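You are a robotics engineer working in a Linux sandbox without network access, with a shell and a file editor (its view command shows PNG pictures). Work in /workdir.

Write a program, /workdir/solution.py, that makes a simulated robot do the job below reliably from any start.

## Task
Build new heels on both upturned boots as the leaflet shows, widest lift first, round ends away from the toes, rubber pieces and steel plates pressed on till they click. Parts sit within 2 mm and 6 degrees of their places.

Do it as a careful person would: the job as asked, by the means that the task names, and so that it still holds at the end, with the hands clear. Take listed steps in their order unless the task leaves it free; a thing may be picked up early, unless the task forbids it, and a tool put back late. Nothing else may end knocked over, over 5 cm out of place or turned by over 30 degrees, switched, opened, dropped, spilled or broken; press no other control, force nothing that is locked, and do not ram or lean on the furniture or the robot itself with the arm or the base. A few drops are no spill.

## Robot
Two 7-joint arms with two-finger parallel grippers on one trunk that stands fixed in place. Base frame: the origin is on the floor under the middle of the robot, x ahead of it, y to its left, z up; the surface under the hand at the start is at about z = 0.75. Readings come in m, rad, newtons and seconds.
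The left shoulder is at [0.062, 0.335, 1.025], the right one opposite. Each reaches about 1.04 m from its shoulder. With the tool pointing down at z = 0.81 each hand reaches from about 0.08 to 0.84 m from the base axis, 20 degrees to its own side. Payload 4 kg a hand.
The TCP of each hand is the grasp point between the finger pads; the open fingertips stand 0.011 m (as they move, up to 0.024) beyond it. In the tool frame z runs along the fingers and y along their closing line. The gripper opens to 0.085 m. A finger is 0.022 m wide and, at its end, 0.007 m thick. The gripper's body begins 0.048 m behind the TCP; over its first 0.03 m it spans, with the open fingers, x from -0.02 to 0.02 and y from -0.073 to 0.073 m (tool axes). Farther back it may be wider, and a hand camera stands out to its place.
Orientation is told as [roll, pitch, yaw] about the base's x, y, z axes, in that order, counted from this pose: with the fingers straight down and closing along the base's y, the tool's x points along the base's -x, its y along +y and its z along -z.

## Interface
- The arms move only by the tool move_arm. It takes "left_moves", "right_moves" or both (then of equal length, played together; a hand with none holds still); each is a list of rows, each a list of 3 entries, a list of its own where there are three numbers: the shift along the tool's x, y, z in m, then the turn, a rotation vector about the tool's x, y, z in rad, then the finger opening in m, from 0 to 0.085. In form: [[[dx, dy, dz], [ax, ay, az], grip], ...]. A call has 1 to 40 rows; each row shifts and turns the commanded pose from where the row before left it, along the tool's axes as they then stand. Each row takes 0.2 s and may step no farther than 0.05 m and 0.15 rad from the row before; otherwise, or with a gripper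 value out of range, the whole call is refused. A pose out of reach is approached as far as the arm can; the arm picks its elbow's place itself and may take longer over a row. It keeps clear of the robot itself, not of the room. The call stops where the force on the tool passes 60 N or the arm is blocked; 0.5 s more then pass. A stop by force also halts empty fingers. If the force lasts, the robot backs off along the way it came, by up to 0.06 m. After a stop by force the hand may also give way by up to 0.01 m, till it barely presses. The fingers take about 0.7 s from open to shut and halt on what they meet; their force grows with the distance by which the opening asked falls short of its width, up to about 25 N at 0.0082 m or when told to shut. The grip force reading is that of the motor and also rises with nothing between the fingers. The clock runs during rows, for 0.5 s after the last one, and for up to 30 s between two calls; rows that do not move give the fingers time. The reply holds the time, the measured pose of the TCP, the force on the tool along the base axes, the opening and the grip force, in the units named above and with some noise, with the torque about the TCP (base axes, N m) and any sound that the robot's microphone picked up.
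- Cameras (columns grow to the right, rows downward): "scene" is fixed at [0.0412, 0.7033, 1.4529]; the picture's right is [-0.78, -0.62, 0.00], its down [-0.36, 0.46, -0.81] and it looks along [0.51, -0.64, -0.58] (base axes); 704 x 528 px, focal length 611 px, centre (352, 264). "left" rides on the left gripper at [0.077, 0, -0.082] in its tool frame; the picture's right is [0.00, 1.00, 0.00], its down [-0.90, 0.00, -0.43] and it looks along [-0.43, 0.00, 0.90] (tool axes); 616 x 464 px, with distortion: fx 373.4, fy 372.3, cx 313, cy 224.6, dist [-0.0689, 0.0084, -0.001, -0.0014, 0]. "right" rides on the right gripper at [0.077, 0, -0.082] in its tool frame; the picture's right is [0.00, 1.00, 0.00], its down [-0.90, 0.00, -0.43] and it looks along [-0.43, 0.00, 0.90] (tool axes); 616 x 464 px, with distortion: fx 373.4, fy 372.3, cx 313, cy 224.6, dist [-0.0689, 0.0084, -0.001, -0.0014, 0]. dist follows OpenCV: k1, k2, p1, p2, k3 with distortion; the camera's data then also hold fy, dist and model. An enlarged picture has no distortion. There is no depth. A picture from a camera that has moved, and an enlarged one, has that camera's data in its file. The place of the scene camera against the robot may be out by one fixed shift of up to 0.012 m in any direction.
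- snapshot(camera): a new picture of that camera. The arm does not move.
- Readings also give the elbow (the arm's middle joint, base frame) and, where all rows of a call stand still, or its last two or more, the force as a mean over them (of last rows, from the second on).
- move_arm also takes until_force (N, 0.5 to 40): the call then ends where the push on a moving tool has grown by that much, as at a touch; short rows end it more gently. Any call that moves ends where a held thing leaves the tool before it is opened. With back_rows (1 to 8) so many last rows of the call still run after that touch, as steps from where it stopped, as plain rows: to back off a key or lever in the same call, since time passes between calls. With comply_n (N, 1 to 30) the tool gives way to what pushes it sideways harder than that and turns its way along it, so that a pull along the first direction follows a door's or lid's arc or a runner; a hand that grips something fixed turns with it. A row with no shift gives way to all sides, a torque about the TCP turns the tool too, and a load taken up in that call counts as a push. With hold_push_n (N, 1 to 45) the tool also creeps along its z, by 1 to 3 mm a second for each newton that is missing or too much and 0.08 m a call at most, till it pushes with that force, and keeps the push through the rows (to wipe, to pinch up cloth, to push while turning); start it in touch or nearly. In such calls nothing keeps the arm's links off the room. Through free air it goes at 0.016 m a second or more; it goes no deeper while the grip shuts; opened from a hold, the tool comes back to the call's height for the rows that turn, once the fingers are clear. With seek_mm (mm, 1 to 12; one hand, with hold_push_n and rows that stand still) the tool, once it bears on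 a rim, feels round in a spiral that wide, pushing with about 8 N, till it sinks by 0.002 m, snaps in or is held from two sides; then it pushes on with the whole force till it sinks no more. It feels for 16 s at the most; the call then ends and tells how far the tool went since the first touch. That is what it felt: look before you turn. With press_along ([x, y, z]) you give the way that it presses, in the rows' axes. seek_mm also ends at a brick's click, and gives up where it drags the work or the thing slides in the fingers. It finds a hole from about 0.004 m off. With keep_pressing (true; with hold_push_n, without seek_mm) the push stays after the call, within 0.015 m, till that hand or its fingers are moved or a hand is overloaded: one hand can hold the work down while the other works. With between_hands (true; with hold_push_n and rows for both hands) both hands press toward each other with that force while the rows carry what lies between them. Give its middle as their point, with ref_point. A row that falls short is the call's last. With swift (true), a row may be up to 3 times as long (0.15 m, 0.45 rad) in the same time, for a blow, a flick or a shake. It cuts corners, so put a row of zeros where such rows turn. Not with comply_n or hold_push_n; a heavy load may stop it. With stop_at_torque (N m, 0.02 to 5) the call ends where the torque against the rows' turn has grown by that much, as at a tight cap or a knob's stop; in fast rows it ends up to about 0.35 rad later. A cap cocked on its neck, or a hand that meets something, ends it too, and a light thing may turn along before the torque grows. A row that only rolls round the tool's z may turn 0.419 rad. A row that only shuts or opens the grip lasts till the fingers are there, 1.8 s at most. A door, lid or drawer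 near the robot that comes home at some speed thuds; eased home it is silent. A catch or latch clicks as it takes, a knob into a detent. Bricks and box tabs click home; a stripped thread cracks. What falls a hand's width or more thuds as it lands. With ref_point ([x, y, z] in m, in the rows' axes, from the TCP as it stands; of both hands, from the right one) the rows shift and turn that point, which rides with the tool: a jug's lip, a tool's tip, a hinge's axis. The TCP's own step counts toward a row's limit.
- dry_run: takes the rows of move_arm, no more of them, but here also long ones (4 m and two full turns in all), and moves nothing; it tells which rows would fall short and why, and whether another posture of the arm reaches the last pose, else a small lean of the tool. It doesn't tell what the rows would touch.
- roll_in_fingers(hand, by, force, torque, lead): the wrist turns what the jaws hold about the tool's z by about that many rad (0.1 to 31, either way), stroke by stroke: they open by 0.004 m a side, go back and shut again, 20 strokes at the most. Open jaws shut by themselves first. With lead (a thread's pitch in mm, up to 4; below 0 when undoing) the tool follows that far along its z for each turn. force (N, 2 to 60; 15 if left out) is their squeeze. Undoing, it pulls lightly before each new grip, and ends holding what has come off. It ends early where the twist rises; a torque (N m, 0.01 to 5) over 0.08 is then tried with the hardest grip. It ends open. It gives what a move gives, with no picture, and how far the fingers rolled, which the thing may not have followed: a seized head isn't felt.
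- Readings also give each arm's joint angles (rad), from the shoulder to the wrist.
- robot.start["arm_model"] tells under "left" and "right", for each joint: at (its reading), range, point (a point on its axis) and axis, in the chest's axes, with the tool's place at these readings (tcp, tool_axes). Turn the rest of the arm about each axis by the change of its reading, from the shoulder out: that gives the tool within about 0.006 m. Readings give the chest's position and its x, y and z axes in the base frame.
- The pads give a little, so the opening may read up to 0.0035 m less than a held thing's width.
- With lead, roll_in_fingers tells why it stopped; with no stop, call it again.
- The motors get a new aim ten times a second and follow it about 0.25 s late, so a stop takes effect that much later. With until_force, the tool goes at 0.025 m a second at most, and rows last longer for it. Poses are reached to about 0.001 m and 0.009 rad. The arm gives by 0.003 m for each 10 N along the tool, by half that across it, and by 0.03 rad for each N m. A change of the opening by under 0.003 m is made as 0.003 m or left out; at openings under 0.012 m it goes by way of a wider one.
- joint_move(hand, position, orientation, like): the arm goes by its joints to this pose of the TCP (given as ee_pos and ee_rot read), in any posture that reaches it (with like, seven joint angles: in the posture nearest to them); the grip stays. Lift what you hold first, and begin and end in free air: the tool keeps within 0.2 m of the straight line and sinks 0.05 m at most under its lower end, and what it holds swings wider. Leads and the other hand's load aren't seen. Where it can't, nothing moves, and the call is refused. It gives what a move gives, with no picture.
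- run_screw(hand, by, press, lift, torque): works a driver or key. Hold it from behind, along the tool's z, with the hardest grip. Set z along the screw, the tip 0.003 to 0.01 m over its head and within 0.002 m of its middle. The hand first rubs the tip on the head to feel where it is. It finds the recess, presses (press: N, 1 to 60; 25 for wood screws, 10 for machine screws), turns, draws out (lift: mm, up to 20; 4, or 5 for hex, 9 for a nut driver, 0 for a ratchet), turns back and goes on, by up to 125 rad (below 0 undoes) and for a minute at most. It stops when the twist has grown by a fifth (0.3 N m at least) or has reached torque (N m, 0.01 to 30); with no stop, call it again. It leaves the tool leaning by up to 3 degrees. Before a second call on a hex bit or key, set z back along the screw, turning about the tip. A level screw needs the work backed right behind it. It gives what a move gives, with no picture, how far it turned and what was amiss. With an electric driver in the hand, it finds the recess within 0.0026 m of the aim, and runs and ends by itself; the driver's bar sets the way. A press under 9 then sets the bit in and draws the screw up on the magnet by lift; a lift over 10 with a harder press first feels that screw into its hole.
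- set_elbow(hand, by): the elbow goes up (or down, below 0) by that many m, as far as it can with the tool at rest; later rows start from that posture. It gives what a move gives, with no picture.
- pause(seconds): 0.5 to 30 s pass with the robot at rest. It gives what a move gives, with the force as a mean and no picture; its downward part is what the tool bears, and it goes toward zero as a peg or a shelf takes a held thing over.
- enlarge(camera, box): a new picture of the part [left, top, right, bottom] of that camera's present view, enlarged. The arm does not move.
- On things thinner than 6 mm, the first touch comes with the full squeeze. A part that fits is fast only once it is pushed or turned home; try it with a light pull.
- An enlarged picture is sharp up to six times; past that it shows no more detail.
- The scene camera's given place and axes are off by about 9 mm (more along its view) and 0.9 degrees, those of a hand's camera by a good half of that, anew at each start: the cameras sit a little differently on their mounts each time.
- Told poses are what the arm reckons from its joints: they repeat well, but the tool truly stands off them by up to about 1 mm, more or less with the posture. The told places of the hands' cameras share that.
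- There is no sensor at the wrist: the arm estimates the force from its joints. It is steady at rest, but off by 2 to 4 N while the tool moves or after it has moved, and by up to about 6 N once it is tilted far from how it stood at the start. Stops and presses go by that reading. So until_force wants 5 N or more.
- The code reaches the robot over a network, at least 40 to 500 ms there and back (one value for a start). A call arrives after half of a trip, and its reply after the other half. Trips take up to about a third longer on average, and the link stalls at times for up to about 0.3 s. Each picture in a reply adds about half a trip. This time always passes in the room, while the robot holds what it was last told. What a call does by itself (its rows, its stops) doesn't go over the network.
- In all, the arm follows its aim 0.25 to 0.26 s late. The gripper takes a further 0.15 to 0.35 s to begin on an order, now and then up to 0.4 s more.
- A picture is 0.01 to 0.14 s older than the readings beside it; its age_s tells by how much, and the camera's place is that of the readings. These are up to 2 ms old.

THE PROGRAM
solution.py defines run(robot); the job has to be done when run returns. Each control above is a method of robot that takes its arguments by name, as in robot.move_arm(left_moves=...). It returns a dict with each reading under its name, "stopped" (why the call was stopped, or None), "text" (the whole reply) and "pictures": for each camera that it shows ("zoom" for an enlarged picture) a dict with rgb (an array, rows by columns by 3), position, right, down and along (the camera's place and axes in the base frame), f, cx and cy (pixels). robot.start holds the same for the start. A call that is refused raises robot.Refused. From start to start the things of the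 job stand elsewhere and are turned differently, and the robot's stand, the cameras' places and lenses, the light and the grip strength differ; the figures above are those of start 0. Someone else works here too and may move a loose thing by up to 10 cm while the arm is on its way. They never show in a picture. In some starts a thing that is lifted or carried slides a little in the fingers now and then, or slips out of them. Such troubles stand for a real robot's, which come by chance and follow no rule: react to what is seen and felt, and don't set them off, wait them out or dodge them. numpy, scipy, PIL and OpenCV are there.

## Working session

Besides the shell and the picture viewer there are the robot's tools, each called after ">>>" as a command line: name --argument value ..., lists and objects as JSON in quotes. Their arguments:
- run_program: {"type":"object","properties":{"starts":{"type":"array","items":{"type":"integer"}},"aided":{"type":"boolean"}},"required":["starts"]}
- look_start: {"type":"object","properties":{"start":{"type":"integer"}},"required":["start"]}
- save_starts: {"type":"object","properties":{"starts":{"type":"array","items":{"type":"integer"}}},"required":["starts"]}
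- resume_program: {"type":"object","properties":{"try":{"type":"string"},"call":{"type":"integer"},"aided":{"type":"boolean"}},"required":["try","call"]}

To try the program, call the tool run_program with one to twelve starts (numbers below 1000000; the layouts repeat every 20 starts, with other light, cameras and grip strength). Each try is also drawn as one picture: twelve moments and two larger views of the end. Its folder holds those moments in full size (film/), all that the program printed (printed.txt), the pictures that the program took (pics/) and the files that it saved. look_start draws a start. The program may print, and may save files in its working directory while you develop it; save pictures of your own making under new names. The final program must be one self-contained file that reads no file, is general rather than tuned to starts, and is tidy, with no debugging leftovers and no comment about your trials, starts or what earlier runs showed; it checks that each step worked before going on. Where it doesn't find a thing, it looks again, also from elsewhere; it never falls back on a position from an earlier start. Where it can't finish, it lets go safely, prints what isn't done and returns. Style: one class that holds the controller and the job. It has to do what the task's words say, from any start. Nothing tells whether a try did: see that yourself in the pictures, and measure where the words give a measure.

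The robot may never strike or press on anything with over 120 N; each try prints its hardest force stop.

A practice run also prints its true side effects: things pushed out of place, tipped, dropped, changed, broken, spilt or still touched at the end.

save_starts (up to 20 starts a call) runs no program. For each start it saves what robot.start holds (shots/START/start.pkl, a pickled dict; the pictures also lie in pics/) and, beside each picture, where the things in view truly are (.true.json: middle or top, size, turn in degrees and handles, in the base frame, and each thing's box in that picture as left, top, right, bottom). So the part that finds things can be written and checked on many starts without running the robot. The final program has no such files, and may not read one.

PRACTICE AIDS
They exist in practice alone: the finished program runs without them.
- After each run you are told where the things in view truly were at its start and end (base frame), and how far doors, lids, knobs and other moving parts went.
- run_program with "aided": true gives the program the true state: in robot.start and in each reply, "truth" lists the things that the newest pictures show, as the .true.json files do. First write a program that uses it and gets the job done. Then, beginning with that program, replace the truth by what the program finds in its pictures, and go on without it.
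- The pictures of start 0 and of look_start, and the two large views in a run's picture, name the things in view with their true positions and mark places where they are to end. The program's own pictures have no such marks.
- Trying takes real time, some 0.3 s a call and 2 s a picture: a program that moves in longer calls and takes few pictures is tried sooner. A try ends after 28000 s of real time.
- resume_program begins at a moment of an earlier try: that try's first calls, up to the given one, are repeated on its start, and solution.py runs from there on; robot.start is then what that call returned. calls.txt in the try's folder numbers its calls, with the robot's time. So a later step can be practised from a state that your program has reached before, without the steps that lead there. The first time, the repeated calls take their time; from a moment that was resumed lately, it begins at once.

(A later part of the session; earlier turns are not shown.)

```bash
cd /workdir && sed -n 1,520p core.py
```

```text
"""Builds new heels on two upturned boots: three lifts, a rubber piece and a steel plate on each.

Poses are 4 x 4 matrices in the base frame. Every layer of a heel has its origin on its top face, on the axis of
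the rear peg, with x toward the toes and z up, so a layer's place is the seat's pose raised by the stack's height.
"""
from contextlib import suppress
from itertools import product
from types import SimpleNamespace

import cv2
import numpy as np
from scipy.ndimage import map_coordinates
from scipy.optimize import least_squares
from scipy.spatial.transform import Rotation

SIDE = {"left": 1, "right": -1}
TOOL_DOWN = np.diag([-1.0, 1.0, -1.0, 1.0])
OPEN = 0.085
PEG_HEIGHT = 0.024
PIN_LENGTH = 0.005
BENCH = 0.75
MAT_LEVEL = BENCH + 0.009
BLOCK_HEIGHT = 0.01
SEAT_LEVEL = BENCH + 0.173

# Boxes as pairs of opposite corners: a boot in its seat's frame; the board and the stand's base in the left seat's.
BOOT = np.array([[(-0.038, -0.04, -0.17), (0.08, 0.04, 0.0)], [(0.04, -0.041, -0.1), (0.08, 0.041, 0.01)],
                 [(0.08, -0.054, -0.1), (0.235, 0.054, 0.03)]])
BOARD = np.array([(-0.18, -0.389, -0.173), (0.235, 0.265, -0.164)])
BASE = np.array([(-0.036, -0.179, -0.164), (0.21, 0.055, -0.156)])
FREE_LANE = -0.105              # how far ahead of the seats the mat is clear
PLATE_TIPS = (0.56, -0.48)      # how far the plate tips when it stands on its pins
HAND_LEANS = (0, 0.25, -0.25, 0.5, -0.5)
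LEANS = [np.zeros(3)] + [size * np.array([np.cos(angle), np.sin(angle), 0])
                         for size, angle in product((0.25, 0.55), np.arange(8) * np.pi / 4)]


def frame(shift=(0, 0, 0), turn=(0, 0, 0)):
    """The pose with this position and this rotation vector."""
    pose = np.eye(4)
    pose[:3, :3] = Rotation.from_rotvec(turn).as_matrix()
    pose[:3, 3] = shift
    return pose


def apply(pose, points):
    return np.asarray(points) @ pose[:3, :3].T + pose[:3, 3]


def between(first, second):
    """The second pose in the frame of the first."""
    return np.linalg.inv(first) @ second


def turn_of(pose):
    return Rotation.from_matrix(pose[:3, :3]).as_rotvec()


def yaw_of(pose):
    return np.arctan2(pose[1, 0], pose[0, 0])


def is_near(first, second, shift, turn):
    step = between(first, second)
    return np.linalg.norm(step[:3, 3]) < shift and np.linalg.norm(turn_of(step)) < turn


def level(pose):
    return frame(pose[:3, 3], (0, 0, yaw_of(pose)))


def lean_of(pose):
    return np.arccos(np.clip(pose[2, 2], -1, 1))


def raised(pose, height):
    return frame((0, 0, height)) @ pose


def turned(pose, point, turn):
    """The pose turned about one of its own points."""
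    return pose @ frame(point, turn) @ frame(-np.asarray(point))


def tipped(piece, pose, tip):
    """The piece with the same middle and heading, level but for this angle about its straight edge."""
    x, y, _ = pose[:3, 1]
    return frame(apply(pose, piece.middle), (0, 0, np.arctan2(-x, y))) @ frame(turn=(0, tip, 0)) @ frame(-piece.middle)


def wrap(angle):
    return (angle + np.pi) % (2 * np.pi) - np.pi


def filled(low, high, pitch):
    """Points all through a box, no farther apart than the pitch."""
    return np.array(list(product(*[np.linspace(a, b, int((b - a) / pitch) + 2) for a, b in zip(low, high)])))


def shape(name, radius, front, thick, holes, overhang, colour, spread, least=0.6):
    """A flat piece with a round rear and a straight front.

    The fingertips that take it reach overhang beyond its underside; colour is told as in colour_features; least is
    the share of its edges that a picture has to show.
    """
    centre = -0.00045
    half, sides = (np.pi / 2, 14) if front > 0 else (np.arccos((centre - front) / radius), 10)
    angles = np.linspace(-half, half, sides + 1)
    outline = np.c_[centre - radius * np.cos(angles), -radius * np.sin(angles)]
    if front > 0:
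        outline = np.r_[outline, [[front, -radius], [front, radius]]]
    points, normals = [], []
    for a, b in zip(outline, np.roll(outline, -1, axis=0)):
        length = np.linalg.norm(b - a)
        count = int(round(length / 0.002))
        for share in (np.arange(count) + 0.5) / count:
            points.append(a + share * (b - a))
            normals.append(np.array([b[1] - a[1], a[0] - b[0]]) / length)
    rim = len(points)
    for x, y, r in holes:
        for angle in np.arange(12) * np.pi / 6:
            out = np.array([np.cos(angle), np.sin(angle)])
            points.append((x, y) + r * out)
            normals.append(-out)
    flat = np.zeros(len(points))
    low, high = outline.min(axis=0), outline.max(axis=0)
    return SimpleNamespace(name=name, outline=outline, thick=thick, size=high - low,
                           middle=np.r_[(low + high) / 2, 0], points=np.c_[points, flat], normals=np.c_[normals, flat],
                           box=np.array([[*low, -thick], [*high, 0]]),
                           is_rim=np.arange(len(points)) < rim, overhang=overhang, least=least,
                           colour=np.array(colour), spread=np.array(spread))


PEG_HOLES = [(0, 0, 0.003), (0.022, 0, 0.003)]
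PIN_HOLES = [(-0.0145, 0.012, 0.002), (-0.0145, -0.012, 0.002)]
SEAT = shape("heel seat", 0.031, 0.034, 0.002, [], 0, (-0.05, 0.41, -0.25), (0.3, 0.09, 0.11))
WIDE = shape("wide lift", 0.0295, 0.034, 0.006, PEG_HOLES, 0.004, (-0.5, 0.58, -0.2), (0.35, 0.11, 0.11))
MEDIUM = shape("medium lift", 0.028, 0.034, 0.006, PEG_HOLES, 0.004, (0.37, 0.26, -0.1), (0.3, 0.11, 0.16))
NARROW = shape("narrow lift", 0.0265, 0.034, 0.006, PEG_HOLES, 0.004, (-0.19, 0.65, -0.56), (0.35, 0.16, 0.14))
RUBBER = shape("rubber piece", 0.026, 0.034, 0.008, PEG_HOLES + PIN_HOLES, 0.0005,
               (-1.05, 0.19, 0.1), (0.45, 0.12, 0.12))
PLATE = shape("steel plate", 0.0238, -0.0056, 0.004, [], 0.001, (0.2, 0.19, 0.11), (0.6, 0.09, 0.11), 0.75)
LAYERS = [WIDE, MEDIUM, NARROW, RUBBER, PLATE]
SNAP_FITS = (RUBBER.name, PLATE.name)

# A hand behind its fingers in the tool frame (knuckles, body, camera), and a finger from the inner edge of its tip.
HAND = np.r_[filled((-0.02, -0.073, -0.1), (0.02, 0.073, -0.048), 0.01),
             filled((-0.043, -0.045, -0.22), (0.043, 0.045, -0.078), 0.01),
             filled((0.04, -0.025, -0.125), (0.105, 0.025, -0.07), 0.01)]
FINGER = filled((-0.011, 0, -0.06), (0.011, 0.008, 0), 0.005)


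def as_held(piece, width):
    """The piece as it looks in fingers with this opening: rubber is squeezed, and the plate mirrors the pads."""
    changes = {}
    if piece is RUBBER:
        scale = np.array([1, np.clip(width / piece.size[1], 0.8, 1), 1])
        changes = {"points": piece.points * scale, "outline": piece.outline * scale[:2]}
    if piece is PLATE:
        free = abs(piece.points[:, 1]) > 0.012
        changes = {name: getattr(piece, name)[free] for name in ("points", "normals", "is_rim")}
    return SimpleNamespace(**{**vars(piece), **changes})


class Trouble(Exception):
    """A step did not work."""


class Cobbler:
    def __init__(self, robot):
        self.robot = robot
        self.state = robot.start
        self.grip = {hand: OPEN for hand in SIDE}
        self.mount = {hand: between(self.tool(hand), self.camera_pose(robot.start["pictures"][hand])) for hand in SIDE}
        self.calibrated = set()
        self.mat = {}                               # the mat's colour in each camera
        self.home = {}                              # where each part lay on its block
        self.place = {}                             # where each loose part was last seen
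        self.held = {}                              # the piece in each hand and its pose in the tool frame
        self.lost = set()                           # the hands that have dropped their piece
        self.seat = {}
        self.extra = {hand: 0.0 for hand in SIDE}   # how much farther the fingertips reach than the camera reckons
        self.done = {hand: 0 for hand in SIDE}
        self.misses = 0                             # failed grasps in a row
        self.unreached = []                         # the poses that the working hand has fallen short of
        self.dragged = False
        self.clicked = False

    # Moving

    def call(self, control, **arguments):
        """Uses a control of the robot, keeps its readings and listens for a click."""
        reply = getattr(self.robot, control)(**arguments)
        self.clicked |= any(sound in str(reply.get("heard")) for sound in ("snap", "click"))
        if "left_ee_pos" in reply:
            self.state = reply
        if "left the tool" in str(reply.get("stopped")):
            raise Trouble("a piece slipped out of the fingers")
        return reply

    def tool(self, hand):
        pose = frame(self.state[hand + "_ee_pos"])
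        pose[:3, :3] = Rotation.from_euler("xyz", self.state[hand + "_ee_rot"]).as_matrix()
        return pose @ TOOL_DOWN

    def width(self, hand):
        return self.state[hand + "_width"]

    @staticmethod
    def tip(width):
        """How far the fingertips stand beyond the TCP at this opening: they swing on a link."""
        return 0.011 - 0.044 + np.sqrt(0.0575 ** 2 - (0.037 - (OPEN - width) / 2) ** 2)

    def rows(self, hand, steps):
        """The rows for steps that are each given as a pose in the frame of the one before."""
        return [[step[:3, 3].tolist(), turn_of(step).tolist(), float(self.grip[hand])] for step in steps]

    def send(self, hand, steps, **options):
        for first in range(0, len(steps), 40):
            rows = self.rows(hand, steps[first:first + 40])
            if self.call("move_arm", **{hand + "_moves": rows}, **options)["stopped"]:
                break
        return self.state["stopped"]

    def move(self, hand, *targets, step=0.04, rest=1, **options):
        """Goes through the poses on straight lines and tells why it was stopped, if it was."""
        pose, steps = self.tool(hand), []
        for target in targets:
            start = pose
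            shift = target[:3, 3] - start[:3, 3]
            turn = turn_of(between(start, target))
            count = int(np.ceil(max(np.linalg.norm(shift) / step, np.linalg.norm(turn) / 0.14, 1e-3)))
            for share in np.arange(1, count + 1) / count:
                following = frame(shift * share) @ start @ frame(turn=turn * share)
                steps.append(between(pose, following))
                pose = following
        return self.send(hand, steps + [np.eye(4)] * rest, **options)

    def go(self, hand, *targets, **options):
        """A move through free air that has to arrive."""
        stopped = self.move(hand, *targets, **options)
        if stopped or not is_near(targets[-1], self.tool(hand), 0.02, 0.08):
            self.unreached.append(targets[-1])
            raise Trouble(f"the {hand} hand did not reach its aim: {stopped or 'the arm fell short'}")

    def settle(self, hand, target, points, within, tries=6):
        """Corrects the pose until these points (tool frame) lie this near to where the target puts them."""
        for _ in range(tries):
            pose = self.tool(hand)
            error = apply(pose, points) - apply(target, points)
            if np.linalg.norm(error[:, :2], axis=1).max() < within and abs(error[:, 2].mean()) < 0.0006:
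                return
            step = between(pose, target)
            self.move(hand, pose @ frame(0.7 * step[:3, 3], 0.5 * turn_of(step)))

    def rise(self, hand, by):
        return self.move(hand, raised(self.tool(hand), by), step=0.025)

    def set_grip(self, hand, width):
        self.grip[hand] = float(np.clip(width, 0, OPEN))
        self.send(hand, [np.eye(4)])

    def wrist_after(self, hand, pose):
        """The last joint's angle once the tool has swung about the vertical to this pose, and that swing."""
        model = self.robot.start["arm_model"][hand]
        sense = -np.sign(np.dot(model["axis"][-1], model["tool_axes"][2]))
        swing = wrap(yaw_of(pose) - yaw_of(self.tool(hand)))
        angle = self.state[hand + "_joint angles"][-1]
        if abs(angle + sense * swing) > np.pi:
            swing -= np.sign(swing) * 2 * np.pi
        return angle + sense * swing, swing

    def unwind(self, hand):
        """Brings an arm whose shoulder has twisted toward its limits back to the posture with the elbow on top."""
        if abs(self.state[hand + "_joint angles"][2]) < 0.9:
            return
        self.rise(hand, max(BENCH + 0.32 - self.tool(hand)[2, 3], 0))
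        pose = self.tool(hand) @ TOOL_DOWN
        x, y, _ = pose[:3, 3] - self.robot.start["arm_model"][hand]["point"][1]
        inward = np.arctan2(-SIDE[hand] * y, x)
        like = [inward, 0.3, 0, 1.6, 0, 1.2, wrap(2.3 + inward - SIDE[hand] * yaw_of(pose))]
        self.note("unwinding", hand, self.state[hand + "_joint angles"], like)
        with suppress(self.robot.Refused):
            self.call("joint_move", hand=hand, position=self.state[hand + "_ee_pos"],
                      orientation=self.state[hand + "_ee_rot"], like=[float(angle) for angle in like])
        self.note("unwound", hand, self.state[hand + "_joint angles"], self.state["stopped"])

    def route(self, hand, target):
        """The way to a pose: up to a safe height, across while turning as the wrist allows, then down."""
        start = self.tool(hand)
        height = max(start[2, 3], target[2, 3], self.safe_height(start, target))
        up, above = (raised(pose, height - pose[2, 3]) for pose in (start, target))
        swing = self.wrist_after(hand, target)[1]
        way = [up]
        if abs(swing) > 2:
            for share in (1 / 3, 2 / 3):
                position = up[:3, 3] + share * (above[:3, 3] - up[:3, 3])
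                way.append(frame(position, (0, 0, yaw_of(up @ TOOL_DOWN) + share * swing)) @ TOOL_DOWN)
        return [*way, above, target]

    def travel(self, hand, target):
        """Follows the route to a pose; below the top of the boots, the hand feels its way down."""
        self.unwind(hand)
        way = self.route(hand, target)
        if target[2, 3] > SEAT_LEVEL:
            self.go(hand, *way)
        else:
            self.go(hand, *way[:-1], raised(target, min(way[-2][2, 3], SEAT_LEVEL + 0.05) - target[2, 3]))
            self.go(hand, target, until_force=20)

    def reaches(self, hand, target):
        """Whether the arm can bring the hand to this pose with the forearm high over the bench."""
        lean = lean_of(target @ TOOL_DOWN)
        if lean > 0.7 or abs(self.wrist_after(hand, target)[0]) > 2.95:
            return False
        if lean < 0.15:
            return True
        if any(is_near(pose, target, 0.13, 0.15) for pose in self.unreached):
            return False
        poses = [self.tool(hand), *self.route(hand, target)]
        rows = self.rows(hand, map(between, poses, poses[1:]))
        return "fall short" not in self.call("dry_run", **{hand + "_moves": rows})["text"]

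    def safe_height(self, start, target):
        """The height of the TCP at which a hand passes from one pose to the other."""
        way = np.linspace(start[:3, 3], target[:3, 3], 12)
        for seat in self.seat.values():
            local = apply(np.linalg.inv(seat), way)
            if np.any((abs(local[:, 1]) < 0.16) & (local[:, 0] > -0.15)):
                return seat[2, 3] + 0.075
        return BENCH + (0.11 if self.seat else 0.26)

    def beside(self, hand, ahead, outward, height):
        """The point this far ahead of a seat and outward from it, at this height over the floor."""
        return np.r_[apply(self.seat[hand], (ahead, SIDE[hand] * outward, 0))[:2], height]

    def is_over(self, box, point, margin=0.0):
        local = apply(np.linalg.inv(self.seat["left"]), point)
        return np.all((local[:2] > box[0, :2] + margin) & (local[:2] < box[1, :2] - margin))

    def floor(self, hand, point):
        """The height of the bench, the mat or the stand's base under this point, as this hand's camera sees it."""
        bench = self.block_level(hand) - BLOCK_HEIGHT - (MAT_LEVEL - BENCH)
        return bench + sum(np.ptp(box[:, 2]) for box in (BOARD, BASE) if self.is_over(box, point))

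    def obstacles(self, hand, piece):
        """The boxes, each with its pose, of all that stands on the board but this piece."""
        boxes = [(self.seat["left"], BASE), *product(self.seat.values(), BOOT)]
        for side, part in product(SIDE, LAYERS):
            half = 0.0075 if part is PLATE else 0.017
            block = part.middle + [(-half, -half, -part.thick - BLOCK_HEIGHT), (half, half, -part.thick)]
            boxes.append((self.home[side, part.name], block))
            if side != hand or part is not piece:
                boxes.append((self.place[side, part.name], part.box))
        return boxes

    def gap(self, hand, piece, points):
        """How far these points stay from the obstacles."""
        gaps = []
        for place, (low, high) in self.obstacles(hand, piece):
            local = apply(np.linalg.inv(place), points)
            gaps.append(np.maximum(low - local, local - high).max(axis=-1).min())
        return min(gaps)

    def clearance(self, hand, piece, pose, width):
        """How far a hand in this pose, with this opening, stays from all but the piece; 2 mm is as good as more."""
        finger = FINGER + (0, width / 2, self.tip(width) + self.extra[hand])
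        points = apply(pose, np.r_[HAND, finger, finger * (1, -1, 1)])
        lowest = points[points[:, 2].argmin()]
        return min(self.gap(hand, piece, points), lowest[2] - self.floor(hand, lowest) + 0.003, 0.002)

    def park(self, hand):
        """Takes the hand up over its own parts, out of the other's way."""
        if not self.home:
            return
        x, y, _ = np.mean([self.home[hand, piece.name][:3, 3] for piece in LAYERS], axis=0)
        yaw = yaw_of(self.tool(hand) @ TOOL_DOWN)
        self.travel(hand, frame((x - 0.03, y + SIDE[hand] * 0.07, BENCH + 0.29), (0, 0, yaw)) @ TOOL_DOWN)

    # Seeing

    @staticmethod
    def camera_pose(picture):
        pose = frame(picture["position"])
        pose[:3, :3] = Rotation.from_matrix(np.array([picture[k] for k in ("right", "down", "along")]).T).as_matrix()
        return pose

    def view(self, hand, picture):
        rgb = np.asarray(picture["rgb"], np.float32)
        view = SimpleNamespace(hand=hand, rgb=rgb, soft=cv2.GaussianBlur(rgb, (0, 0), 0.7), tool=self.tool(hand),
                               focal=np.array([picture["f"], picture.get("fy", picture["f"])]),
                               centre=np.array([picture["cx"], picture["cy"]]), dist=picture.get("dist", [0] * 5),
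                               width=self.width(hand), held=self.held.get(hand))
        if hand not in self.mat:
            pixels = rgb[::4, ::4].reshape(-1, 3)
            red, green, blue = pixels.T
            mat = pixels[(green > 1.08 * red) & (green < 1.45 * red) & (green > 0.97 * blue) & (green > 60)]
            if len(mat) > 0.05 * len(pixels):
                self.mat[hand] = np.median(mat, axis=0)
        return view

    def look(self, hand):
        self.call("pause", seconds=0.5)
        return self.view(hand, self.call("snapshot", camera=hand)["pictures"][hand])

    def viewpoint(self, hand, point, distance, yaw, tilt=0.0):
        """The tool pose whose camera looks at the point from this distance."""
        pose = frame(turn=(0, 0, yaw)) @ frame(turn=(0, tilt, 0)) @ TOOL_DOWN
        return frame(point - apply(pose @ self.mount[hand], (0, 0, distance))) @ pose

    def project(self, view, points, mount=None):
        camera = view.tool @ (self.mount[view.hand] if mount is None else mount)
        local = (points - camera[:3, 3]) @ camera[:3, :3]
        x, y = np.clip(local[:, :2] / np.maximum(local[:, 2:], 1e-3), -1.5, 1.5).T
        k1, k2, p1, p2, k3 = view.dist
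        r2 = x * x + y * y
        gain = 1 + r2 * (k1 + r2 * (k2 + r2 * k3))
        return view.centre + view.focal * np.c_[x * gain + 2 * p1 * x * y + p2 * (r2 + 2 * x * x),
                                                y * gain + 2 * p2 * x * y + p1 * (r2 + 2 * y * y)]

    def visible(self, view, points, in_hand=False):
        """Which points lie in the picture and are not behind the fingers or what these hold."""
        pixels = self.project(view, points)
        seen = np.all((pixels > 4) & (pixels < np.array(view.rgb.shape[1::-1]) - 5), axis=1)
        if in_hand:
            return seen
        half, tip = view.width / 2, self.tip(view.width)
        margin = 0.001 if view.hand in self.calibrated else 0.006
        finger = [((-0.011, half, tip - 0.04), (0.011, half + 0.008, tip)),
                  ((-0.008, half, tip - 0.04), (0.008, half + 0.015, tip - 0.005)),
                  ((-0.02, half, tip - 0.08), (0.02, half + 0.04, tip - 0.036))]
        boxes = [(view.tool, np.array(box) * (1, side, 1)) for box in finger for side in (1, -1)]
        if view.held:
            piece, pose = view.held
            boxes.append((view.tool @ pose, piece.box))
        return seen & self.in_sight(view, points, boxes, margin)

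    def in_sight(self, view, points, boxes, margin):
        """Which points the camera sees past these boxes."""
        eye = (view.tool @ self.mount[view.hand])[:3, 3]
        seen = np.ones(len(points), bool)
        for pose, box in boxes:
            inverse = np.linalg.inv(pose)
            origin = apply(inverse, eye)
            rays = apply(inverse, points) - origin + 1e-9
            near, far = (box.min(axis=0) - margin - origin) / rays, (box.max(axis=0) + margin - origin) / rays
            seen &= np.minimum(near, far).max(axis=1) > np.minimum(np.maximum(near, far).min(axis=1), 1)
        return seen

    def colour_features(self, hand, rgb):
        """Brightness, redness and blueness as logarithms, relative to the mat as this camera shows it."""
        logs = np.log((rgb + 2) / self.mat.get(hand, np.array([122.0, 143.0, 130.0])))
        return np.stack([logs.mean(axis=-1), logs[..., 0] - logs[..., 1], logs[..., 2] - logs[..., 1]], axis=-1)

    def likeness(self, hand, piece, rgb):
        distance = (((self.colour_features(hand, rgb) - piece.colour) / piece.spread) ** 2).sum(axis=-1)
        return np.exp(-0.25 * distance)

    def candidates(self, view, piece, around, reach, swing, count, in_hand=False):
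        """Slides the piece's outline over the picture, flattened onto the plane of a pose; gives the best poses."""
        pitch = 0.0007 if reach < 0.02 else 0.001 if reach < 0.05 else 0.002
        border = int(np.linalg.norm(piece.size) / 2 / pitch) + 4
        half = int(reach / pitch) + border
        plane = around @ frame(piece.middle)
        ticks = np.arange(-half, half + 1) * pitch
        grid = apply(plane, np.stack([*np.meshgrid(ticks, ticks), np.zeros((len(ticks),) * 2)], axis=-1).reshape(-1, 3))
        pixels = self.project(view, grid).reshape(len(ticks), -1, 2).astype(np.float32)
        flat = cv2.remap(view.soft, pixels, None, cv2.INTER_LINEAR, borderMode=cv2.BORDER_REPLICATE)
        coarse = grid.reshape(len(ticks), -1, 3)[::3, ::3]
        seen = self.visible(view, coarse.reshape(-1, 3), in_hand).reshape(coarse.shape[:2])
        seen = seen.repeat(3, axis=0).repeat(3, axis=1)[:len(ticks), :len(ticks)]
        dy, dx = np.gradient(np.log(flat + 15), axis=(0, 1))
        strength = (dx * dx + dy * dy).sum(axis=2) + 0.1 ** 2
        edges = np.dstack([(dx * dx - dy * dy).sum(axis=2) / strength, 2 * (dx * dy).sum(axis=2) / strength])
        field = np.dstack([cv2.GaussianBlur(edges, (0, 0), 0.7), self.likeness(view.hand, piece, flat) - 0.3])
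        field = (field * seen[..., None]).astype(np.float32)
        yaws = np.arange(-swing, swing + 1e-6, np.radians(3 if swing < 0.3 else 6))
        scores = []
        for yaw in yaws:
            turn = frame(turn=(0, 0, yaw))
            kernel = np.zeros((2 * border + 1, 2 * border + 1, 3), np.float32)
            columns, rows = np.round(apply(turn, piece.points - piece.middle)[:, :2] / pitch + border).astype(int).T
            angles = 2 * (np.arctan2(piece.normals[:, 1], piece.normals[:, 0]) + yaw)
            kernel[rows, columns, :2] = np.c_[np.cos(angles), np.sin(angles)] / len(angles)
            corners = (piece.outline - piece.middle[:2]) @ turn[:2, :2].T / pitch + border
            inside = cv2.fillConvexPoly(np.zeros(kernel.shape[:2], np.float32), np.round(corners).astype(np.int32), 1)
            kernel[..., 2] = inside / inside.sum()
            scores.append(cv2.matchTemplate(field, kernel, cv2.TM_CCORR))
        best, which = np.max(scores, axis=0), np.argmax(scores, axis=0)
        found = []
        while len(found) < count and best.max() > 0.3:
            row, column = np.unravel_index(best.argmax(), best.shape)
            shift = (ticks[column + border], ticks[row + border], 0)
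            found.append(plane @ frame(shift, (0, 0, yaws[which[row, column]])) @ frame(-piece.middle))
            cv2.circle(best, (int(column), int(row)), int(piece.size.min() / 2 / pitch), 0, -1)
        return found

    def match_edges(self, view, piece, pose, reach, in_hand):
        """Finds, across each visible point of the piece's edges, the nearest clear edge of the picture."""
        eye = apply(np.linalg.inv(pose), (view.tool @ self.mount[view.hand])[:3, 3])
        toward = eye - piece.points
        scale = view.focal[0] / np.linalg.norm(eye - piece.middle)
        facing = (toward * piece.normals).sum(axis=1) / np.linalg.norm(toward, axis=1)
        wall = piece.is_rim * piece.thick * scale * facing
        wall *= piece.name != PLATE.name        # its bright wall mirrors the surroundings and shows no lower edge
        tops, bottoms = (wall < 0.3) | (wall > 4), wall >= 0.3
        index = np.r_[np.flatnonzero(tops), np.flatnonzero(bottoms)]
        points = np.r_[piece.points[tops], piece.points[bottoms] - (0, 0, piece.thick)]
        seen = self.visible(view, apply(pose, points), in_hand)
        index, points = index[seen], points[seen]
        if len(index) < 12:
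            return None
        normals = piece.normals[index]
        pixels = self.project(view, apply(pose, points))
        along = self.project(view, apply(pose, points + 1e-4 * np.cross((0, 0, 1), normals))) - pixels
        along /= np.linalg.norm(along, axis=1, keepdims=True)
        across = along[:, ::-1] * (-1, 1)
        span = max(reach * scale, 1.5)
        offsets = np.arange(-np.ceil(span) - 1.5, np.ceil(span) + 1.6, 0.5)
        sideways = np.array([-1.0, 0.0, 1.0])[:, None] * np.where(piece.is_rim[index], 1.5, 0.7)
```

```bash
cd /workdir && sed -n 520,930p core.py
```

```text
        sideways = np.array([-1.0, 0.0, 1.0])[:, None] * np.where(piece.is_rim[index], 1.5, 0.7)
        samples = (pixels + sideways[..., None] * along)[:, :, None] + offsets[:, None] * across[:, None]
        profile = np.stack([map_coordinates(view.soft[..., k], [samples[..., 1], samples[..., 0]], order=1,
                                            mode="nearest").mean(axis=0) for k in range(3)], axis=-1)
        slope = np.linalg.norm(profile[:, 4:] - profile[:, :-4], axis=-1)
        before, middle, after = slope[:, :-2], slope[:, 1:-1], slope[:, 2:]
        score = (middle >= before) * (middle > after) * (middle > 5) * middle / (middle + 20)
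        score *= np.exp(-0.5 * (offsets[3:-3] / span) ** 2) * (0.2 + self.likeness(view.hand, piece, profile[:, :-6]))
        pick = np.arange(len(index)), score.argmax(axis=1)
        bend = np.minimum(before[pick] - 2 * middle[pick] + after[pick], -1e-6)
        offset = offsets[3:-3][pick[1]] + 0.25 * np.clip((before[pick] - after[pick]) / bend, -1, 1)
        return SimpleNamespace(view=view, points=points, index=index, across=across, scale=scale,
                               pixels=pixels + offset[:, None] * across, offset=offset,
                               weight=(score[pick] > 0) * middle[pick] / (middle[pick] + 20))

    def misfit(self, match, pose, mount=None):
        return ((self.project(match.view, apply(pose, match.points), mount) - match.pixels) * match.across).sum(axis=1)

    def fit(self, views, piece, guess, lean=0.005, height=0.01, reach=0.002, in_hand=False):
        """Refines a pose on the edges in the views; lean and height tell how far these may differ from the guess."""
        prior = 1 / np.array([0.05, 0.05, height, *np.broadcast_to(lean, 2), 1, 0.3]) ** 2
        change = np.zeros(7)

        def pose_of(values):
            return guess @ frame(piece.middle + values[:3], values[3:6]) @ frame(-piece.middle)

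        def errors(values):
            return np.concatenate([self.misfit(match, pose_of(values)) + values[6] for match in matches])

        for span in np.geomspace(reach, 0.0005, 4):
            matches = [m for m in (self.match_edges(v, piece, pose_of(change), span, in_hand) for v in views) if m]
            if not matches:
                return None
            weight = np.concatenate([match.weight for match in matches])
            soft = np.concatenate([np.full(len(m.weight), max(0.4 * span * m.scale, 0.4)) for m in matches])
            for _ in range(4):
                error = errors(change)
                jacobian = np.array([(errors(change + 1e-6 * axis) - error) / 1e-6 for axis in np.eye(7)]).T
                weighted = jacobian.T * (weight / (1 + (error / soft) ** 2) ** 2)
                change -= np.linalg.solve(weighted @ jacobian + np.diag(prior), weighted @ error + prior * change)
        pose = pose_of(change)
        seen, hit = np.zeros((2, len(matches), len(piece.points)), bool)
        for k, match in enumerate(matches):
            close = abs(self.misfit(match, pose) + change[6]) < max((0.0001 + 0.0002 * len(views)) * match.scale, 0.7)
            match.weight = match.weight * close
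            seen[k, match.index] = True
            hit[k, match.index[match.weight > 0]] = True
        face = apply(pose, piece.middle + np.r_[0.7 * (piece.points - piece.middle)[piece.is_rim]])
        pixels = self.project(matches[0].view, face[self.visible(matches[0].view, face, in_hand)]).astype(int)
        colour = np.median(matches[0].view.soft[pixels[:, 1], pixels[:, 0]], axis=0) if len(pixels) else np.zeros(3)
        return SimpleNamespace(piece=piece, pose=pose, matches=matches, seen=seen.any(axis=0).mean(),
                               quality=hit.sum() / seen.sum(), likeness=self.likeness(views[0].hand, piece, colour))

    @staticmethod
    def sound(fits, strict=0.0):
        """The fits that can be trusted, the best first."""
        good = [f for f in fits if f and f.seen > 0.6 and f.quality > f.piece.least + strict and f.likeness > 0.25]
        return sorted(good, key=lambda fit: -fit.quality * fit.seen)

    def find(self, view, piece, around, radius, swing=np.pi, count=1, strict=0.0, in_hand=False, **freedom):
        """The sound fits of the piece near a pose, the best first."""
        guesses = self.candidates(view, piece, around, radius, swing, count + 1, in_hand)
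        fits = [self.fit([view], piece, guess, in_hand=in_hand, **freedom) for guess in guesses]
        return self.sound(fits, strict)[:count]

    def find_leaning(self, view, piece, around, radius, swing, leans, **options):
        """The sound fits of a piece that may lean in one of these ways, the best and least leaning first."""
        fits = []
        for lean in leans:
            fits += self.find(view, piece, turned(around, piece.middle, lean), radius, swing, **options)
            if fits and fits[-1].quality > 0.9:
                break
        return sorted(fits, key=lambda fit: 0.2 * lean_of(between(around, fit.pose)) - fit.quality)

    def laid_on(self, view, fit, rest):
        """The fitted pose, slid along the line of sight into the plane of the pose rest; a slight lean is dropped.

        One picture tells little of the distance, least of all for the small, bright plate.
        """
        middle = fit.piece.middle
        eye = between(rest, view.tool @ self.mount[view.hand])[:3, 3]
        local = between(rest, fit.pose)
        ray = apply(local, middle) - eye
        turn = turn_of(local if lean_of(local) > 0.12 else level(local))
        return rest @ frame(eye - ray * eye[2] / ray[2], turn) @ frame(-middle)

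    def scan(self, view, piece, top, **options):
        """The fits of the piece anywhere in the picture, with its top face at about this height."""
        camera = view.tool @ self.mount[view.hand]
        drop = camera[2, 3] - top
        middle = camera[:3, 3] - camera[:3, 2] * drop / camera[2, 2]
        return self.find(view, piece, frame(middle - piece.middle), 0.8 * drop, count=3, height=0.008, **options)

    def patches(self, view, piece):
        """The points of each patch of the piece's colour on the board that nothing else accounts for."""
        hand, pitch = view.hand, 0.0015
        xs, ys = np.meshgrid(*[np.arange(low + 0.012, high - 0.012, pitch) for low, high in BOARD.T[:2]])
        grid = apply(self.seat["left"], np.dstack([xs, ys, 0 * xs]))
        grid[..., 2] = MAT_LEVEL + 0.006
        pixels = self.project(view, grid.reshape(-1, 3)).reshape(*xs.shape, 2).astype(np.float32)
        flat = cv2.remap(view.soft, pixels, None, cv2.INTER_LINEAR)
        bright = self.colour_features(hand, flat)[..., 0] > piece.colour[0] - piece.spread[0]
        mask = (bright | (piece is not PLATE)) & (self.likeness(hand, piece, flat) > 0.6)
        boxes = [(pose, box) for pose, box in self.obstacles(hand, piece) if box is not BASE or piece is RUBBER]
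        mask[mask] = self.visible(view, grid[mask]) & self.in_sight(view, grid[mask], boxes, 0.0015)
        count, labels = cv2.connectedComponents(cv2.erode(mask.astype(np.uint8), np.ones((2, 2), np.uint8)))
        found = sorted((grid[labels == label] for label in range(1, count)), key=len, reverse=True)
        return [points for points in found if len(points) * pitch ** 2 > 0.05 * piece.size.prod()]

    def is_face_down(self, view, piece, pose):
        """Whether the plate shows its pins, or the rubber piece no tread."""
        def brightness(xs, ys):
            columns, rows = self.project(view, apply(pose, [(x, y, 0) for x, y in product(xs, ys)])).T
            return np.log(map_coordinates(view.soft.mean(axis=2), [rows, columns], order=1) + 5)

        if piece is PLATE:
            ticks = np.linspace(-0.002, 0.002, 9)
            self.note("pins", [brightness(x + ticks, y + ticks).std() * 100 for x, y, _ in PIN_HOLES])
            return np.mean([brightness(x + ticks, y + ticks).std() for x, y, _ in PIN_HOLES]) > 0.07
        across = np.linspace(-0.018, 0.018, 25)
        tread = np.median(brightness((0.0075, 0.0135), across)) - np.median(brightness((0.0105,), across))
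        self.note("tread", tread)
        return piece is RUBBER and tread < 0.05

    def note(self, *things):
        pass

    # Finding the work

    def survey(self):
        """Finds two of each part and gives each hand those on its side."""
        found = {piece.name: [] for piece in LAYERS}

        def take_in(view):
            for piece in LAYERS:
                known = found[piece.name]
                if len(known) < 2:
                    for fit in self.scan(view, piece, MAT_LEVEL + BLOCK_HEIGHT + piece.thick, strict=0.12):
                        if all(np.linalg.norm(between(pose, fit.pose)[:2, 3]) > 0.12 for pose in known):
                            known.append(level(fit.pose))

        def missing():
            return [name for name, known in found.items() if len(known) < 2]

        for hand in SIDE:
            take_in(self.view(hand, self.robot.start["pictures"][hand]))
        for (y, x), hand in product(product((0.2, 0.35, 0.08), (0.45, 0.55, 0.35)), SIDE):
            if missing():
                self.travel(hand, frame((x, SIDE[hand] * y, BENCH + 0.4)) @ TOOL_DOWN)
                take_in(self.look(hand))
        if missing():
            raise Trouble("not found twice: " + ", ".join(missing()))
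        for name, known in found.items():
            for hand, pose in zip(SIDE, sorted(known[:2], key=lambda pose: -pose[1, 3])):
                self.home[hand, name] = pose

    def calibrate(self, hand):
        """Finds how the camera really sits on the hand, from views of the lying parts from several sides."""
        pieces = LAYERS[:4]
        middle = np.mean([apply(self.home[hand, p.name], p.middle) for p in pieces], axis=0)
        sightings, views = [], []

        def unpack(values):
            mount = self.mount[hand] @ frame(values[:3], values[3:6])
            return mount, [self.home[hand, p.name] @ frame(v[:3], (0, 0, v[3]))
                           for p, v in zip(pieces, values[6:].reshape(-1, 4))]

        def errors(values):
            mount, poses = unpack(values)
            return [self.misfit(match, poses[k], mount) * np.sqrt(match.weight) for k, match in sightings]

        def enough():
            return len({id(match.view) for _, match in sightings}) >= 5 and len(sightings) >= 10

        values = np.zeros(6 + 4 * len(pieces))
        for yaw, tilt, distance in [(0, 0.4, 0.31), (0.25, -0.2, 0.34), (0.5, 0.2, 0.31), (1, -0.2, 0.34),
                                    (1, 0.35, 0.31), (0.75, 0.1, 0.33), (0.5, -0.2, 0.35), (0.2, 0.2, 0.33)]:
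            self.travel(hand, self.viewpoint(hand, middle, distance, SIDE[hand] * yaw * np.pi, tilt))
            views.append(self.look(hand))
            for k, piece in enumerate(pieces):
                fits = self.find(views[-1], piece, self.home[hand, piece.name], 0.035, 0.35, strict=0.15, lean=0.02)
                sightings += [(k, fit.matches[0]) for fit in fits]
            while enough():
                values = least_squares(lambda v: np.concatenate(errors(v) + [10 * v]), values,
                                       loss="soft_l1", f_scale=0.5, x_scale=0.001).x
                spread = [np.sqrt(np.mean(error ** 2)) for error in errors(values)]
                if max(spread) < 0.7:
                    break
                sightings.pop(int(np.argmax(spread)))
            if enough():
                break
        else:
            raise Trouble(f"the {hand} camera could not be calibrated")
        self.note("calibrated", hand, values[:6] * 1000, len(sightings), max(spread))
        self.mount[hand], poses = unpack(values)
        self.calibrated.add(hand)
        for piece, pose in zip(pieces, poses):
            self.home[hand, piece.name] = pose
        plate = self.home[hand, PLATE.name]
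        plate = raised(plate, self.block_level(hand) + PLATE.thick - plate[2, 3])
        fits = [(fit.quality, self.laid_on(view, fit, plate))
                for view in views for fit in self.find(view, PLATE, plate, 0.035, 0.35)]
        self.home[hand, PLATE.name] = max(fits, key=lambda pair: pair[0])[1] if fits else plate
        self.place.update({key: pose for key, pose in self.home.items() if key[0] == hand})
        self.note("homes", *[self.home[hand, p.name] for p in LAYERS])

    def block_level(self, hand):
        """The height of the blocks that the parts lie on, as this hand's camera sees it."""
        return np.median([self.home[hand, piece.name][2, 3] - piece.thick for piece in LAYERS[:4]])

    def top(self, hand):
        """The uppermost finished layer of a heel and its height over the seat."""
        layers = LAYERS[:self.done[hand]]
        return (layers or [SEAT])[-1], sum(layer.thick for layer in layers)

    def find_boots(self, hand):
        """Finds the two heels, side by side, from above; they stand between the two sets of parts."""
        middle = np.mean([self.home[side, name][:3, 3] for side in SIDE for name in SNAP_FITS], axis=0)
        for x, y, tilt in [(0, 0, 0.1), (-0.08, 0, 0.4), (0.06, 0, 0.2),
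                           (0, 0.1, 0.2), (0, -0.1, 0.2), (-0.15, 0, 0.2)]:
            self.travel(hand, self.viewpoint(hand, (middle[0] + x, middle[1] + y, SEAT_LEVEL), 0.25, np.pi, tilt))
            view = self.look(hand)
            seats = [[raised(level(fit.pose), -height) for fit in self.scan(view, piece, SEAT_LEVEL + height)]
                     for piece, height in map(self.top, SIDE)]
            self.note("boots", *seats[0])
            for left, right in product(*seats):
                gap = between(left, right)
                abreast = abs(yaw_of(gap)) < 0.2 and abs(gap[0, 3]) < 0.03 and -0.2 < gap[1, 3] < -0.08
                if abreast and left[1, 3] > right[1, 3]:
                    self.seat = {"left": left, "right": right}
                    return
        raise Trouble("the boots were not found")

    def goal(self, hand):
        """The place of the layer that this hand adds next."""
        return raised(self.seat[hand], self.top(hand)[1] + LAYERS[self.done[hand]].thick)

    def is_on_heel(self, hand, pose):
        """Whether the next layer, in this pose, seems to have its holes on the pegs or its pins in the holes."""
        piece = LAYERS[self.done[hand]]
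        error = between(self.goal(hand) @ frame(piece.middle), pose @ frame(piece.middle))
        slack = 0.002 if piece is PLATE else 0.0
        return (np.linalg.norm(error[:2, 3]) < 0.003 + slack and abs(yaw_of(error)) < 0.1 and lean_of(error) < 0.25
                and -0.004 < error[2, 3] < self.entry(hand) - 0.001 + slack)

    def entry(self, hand):
        """How high over its place the next layer is when its holes meet the pegs or its pins the holes."""
        return PIN_LENGTH if LAYERS[self.done[hand]] is PLATE else PEG_HEIGHT - self.top(hand)[1]

    def rests(self, view, piece, guess):
        """The poses near a guess in which the piece would lie at rest: flat or, for the plate, tipped on its pins."""
        for tip in (0, *PLATE_TIPS) if piece is PLATE else (0,):
            pose = tipped(piece, guess, tip)
            corners = apply(pose, list(product(*piece.box.T)))
            drop = corners[:, 2].min() - self.floor(view.hand, corners.mean(axis=0))
            for rest in [pose, raised(pose, -drop)][:1 + (drop < 0.03)]:
                yield rest
                yield from (tipped(piece, near, tip) for near in self.candidates(view, piece, rest, 0.02, 0.35, 1))

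    def measure(self, hand, piece, guess):
        """Looks at a lying piece from close by, from two places if it is off its block; gives its pose or None."""
        target, width = self.grasp(hand, piece, guess)
        if target is None:
            return None
        self.grip[hand] = min(width + 0.02, OPEN)
        hover = target @ frame((0, 0, -0.06))
        self.travel(hand, hover)
        views = [self.look(hand)]
        fits = self.find(views[0], piece, tipped(piece, guess, 0), 0.03, 0.35, strict=-0.1)
        self.note("measured", hand, *fits)
        if fits and fits[0].quality > 0.8 and self.is_on_block(hand, piece, fits[0].pose):
            return self.laid_on(views[0], fits[0], self.home[hand, piece.name])
        asides = [hover @ frame(shift) for shift in [(-0.045, 0, 0), (0, 0.05, 0), (0, -0.05, 0), (-0.07, 0, -0.2)]]
        self.travel(hand, max(asides, key=lambda pose: self.clearance(hand, piece, pose, self.grip[hand])))
        views.append(self.look(hand))
        return self.pose_in(views, piece, guess, [level(fit.pose) for fit in fits])

    def pose_in(self, views, piece, guess, starts):
        """The pose that both views agree on, or None; the piece is taken to lean on something only if it has to."""
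        starts = [*starts, *self.rests(views[0], piece, guess)]
        fits = self.sound([self.fit(views, piece, pose, reach=0.003) for pose in starts], -0.05)
        fits.sort(key=lambda fit: 0.04 * lean_of(fit.pose) - fit.quality)
        self.note("joint", views[0].hand, *fits[:2])
        quality = fits[0].quality if fits else 0
        if quality < 0.85:
            freedom = {"lean": 0.15, "reach": 0.003}
            rough = self.find_leaning(views[0], piece, starts[0], 0.03, 0.35, LEANS[1:], strict=-0.1, **freedom)
            starts = [guess] + [fit.pose for fit in rough[:4]]
            leaning = self.sound([self.fit(views, piece, pose, **freedom) for pose in starts], -0.05)
            self.note("leaning", views[0].hand, *leaning[:2])
            if leaning and leaning[0].quality > quality + 0.08:
                fits = leaning
        return fits[0].pose if fits and fits[0].likeness > 0.5 else None

    def is_on_block(self, hand, piece, pose):
        offset = apply(between(self.home[hand, piece.name], pose), piece.middle) - piece.middle
        return np.linalg.norm(offset[:2]) < 0.012 and abs(offset[2]) < 0.006 and lean_of(pose) < 0.08

    def sightings(self, view, piece, patches):
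        """The poses in which the picture may show the lost piece, the likeliest first."""
        hand = view.hand
        other = next(side for side in SIDE if side != hand)
        freedom = {"lean": 0.2, "reach": 0.004}
        fits = [fit for patch in patches[:2] for fit in self.find_leaning(
            view, piece, frame(patch.mean(axis=0) - piece.middle), 0.03, np.pi, LEANS, **freedom)[:1]]
        for height in (MAT_LEVEL + 0.004, self.seat[hand][2, 3] + PEG_HEIGHT - 0.006):
            fits += self.scan(view, piece, height + piece.thick, **freedom)
        self.note("search", hand, *[p.mean(axis=0) * 1000 for p in patches], *fits)
        known, poses = [apply(self.place[other, piece.name], piece.middle)], []
        for fit in sorted(fits, key=lambda fit: -fit.quality * fit.likeness):
            middle = apply(fit.pose, piece.middle)
            if middle[2] > BENCH + 0.08:
                plausible = self.gap(hand, piece, middle - (0, 0, 0.04)) < 0
            else:
                plausible = self.is_over(BOARD, middle) or fit.quality > 0.9
            if plausible and fit.likeness > 0.5 and np.linalg.norm((known - middle)[:, :2], axis=1).min() > 0.025:
                known.append(middle)
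                poses.append(fit.pose)
        return poses

    def search(self, hand, piece, near, yaw):
        """Looks for a lost piece from above, ever farther from this point; gives its pose or None.

        What looks like the piece but can't be measured may stand on edge or lean, and is brought into the open.
        """
        grid = [self.beside(hand, x, y, 0)[:2] for x, y in product((-0.12, 0.0, 0.14), (-0.06, 0.08, 0.2))]
        spots, tried = [near] + sorted(grid, key=lambda spot: np.linalg.norm(spot - near)), []
        for _ in range(2 * len(spots)):
            if not spots:
                break
            spot = spots.pop(0)
            try:
                with suppress(Trouble):     # a view from short of the viewpoint serves as well
                    self.travel(hand, self.viewpoint(hand, (*spot, MAT_LEVEL), 0.36, yaw, 0.42))
                view = self.look(hand)
                shapes = self.patches(view, piece)
                for guess in self.sightings(view, piece, shapes):
                    pose = self.measure(hand, piece, guess)
                    if pose is not None:
                        return pose
                    shapes.append(apply(guess, piece.points))
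                for points in shapes:
                    middle = points.mean(axis=0)[:2]
                    if sum(np.linalg.norm(middle - place) < 0.008 for place in tried) < 2:
                        spots.insert(0, middle)
                        if np.linalg.norm(middle - spot) < 0.025:
                            tried.append(middle)
                            spots.insert(1, self.beside(hand, FREE_LANE, 0.03, 0)[:2])
                            self.dislodge(hand, piece, points)
                        break
            except Trouble as trouble:
                print(f"Searching on: {trouble}.")
                self.note("SEARCH TROUBLE", trouble)
        return None

    def locate(self, hand, piece):
        """Brings the open hand over the piece and gives its pose, or None if a search all round doesn't find it."""
        last = self.place[hand, piece.name]
        pose = None if hand in self.lost else self.measure(hand, piece, last)
        for yaw in (np.pi, np.pi + SIDE[hand] * np.pi / 2):
            if pose is None:
                pose = self.search(hand, piece, apply(last, piece.middle)[:2], yaw)
        if pose is not None:
            self.note("located", between(self.goal(hand), pose))
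            self.place[hand, piece.name] = pose
            self.lost.discard(hand)
        return pose

    # Handling

    def hold(self, hand, piece, overhang, way=0):
        """The tool in a piece's frame, and the span, for one of four ways to take it; the first is for fitting."""
        outward = np.pi + SIDE[hand] * np.pi / 2
        middle = (piece.box[1, 0] if piece is PLATE else 0.011, 0, 0)
        across = [(middle, piece.size[1], yaw) for yaw in (np.pi, 0)]
        along = [(piece.middle, piece.size[0], yaw) for yaw in (outward, -outward)]
        point, width, yaw = (along + across if piece is PLATE else across + along)[way]
        height = self.tip(width) + self.extra[hand] - piece.thick - overhang
        return frame(np.add(point, (0, 0, height)), (0, 0, yaw)) @ TOOL_DOWN, width

    def fingertips(self, hand, point, yaw, lean, width):
        """The tool pose, leaning about its closing line, that has the lower edge of the fingertips at this point."""
        edge = np.array([-np.clip(lean / 0.6, -1, 1) * 0.011, 0, self.tip(width) + self.extra[hand]])
        return frame(point, (0, 0, yaw)) @ TOOL_DOWN @ frame(turn=(0, lean, 0)) @ frame(-edge)

    def pinch(self, hand, piece, pose, way, lean, overhang):
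        """The tool pose that takes the lying piece with level fingertips, the span, and how far the piece slopes."""
        tool, width = self.hold(hand, piece, overhang, way)
        tool = pose @ tool
        x, y, slope = tool[:3, 1] * (1, 1, np.sign(tool[2, 1]))
        point = apply(tool, (0, 0, self.tip(width) + self.extra[hand])) - (0, 0, slope * width / 2)
        if point[2] < self.floor(hand, point) + 0.003:
            point[2] = self.floor(hand, point)
        width = width * np.hypot(x, y) + piece.thick * slope
        return self.fingertips(hand, point, np.arctan2(-x, y), lean, width), width, slope

    def grasp(self, hand, piece, pose):
        """The tool pose that takes the lying piece and keeps off all else, and the span that it grips, or None."""
        overhang = piece.overhang if self.is_on_block(hand, piece, pose) else -0.0005
        options = []
        for lean, way in product(HAND_LEANS, np.roll(range(4), -self.misses)):
            tool, width, slope = self.pinch(hand, piece, pose, way, lean, overhang)
            room = self.clearance(hand, piece, tool, min(width + 0.02, OPEN))
            if room > -0.001 and slope < (0.15 if piece is PLATE else 0.4):
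                options.append((round(0.01 * max(slope - 0.25, 0) + 0.005 * abs(lean) - room, 3), tool, width))
        for cost, tool, width in sorted(options, key=lambda option: option[0]):
            if self.reaches(hand, tool):
                self.note("grasp", cost, tool @ TOOL_DOWN)
                return tool, width
        self.note("no grasp", len(options))
        return None, None
```

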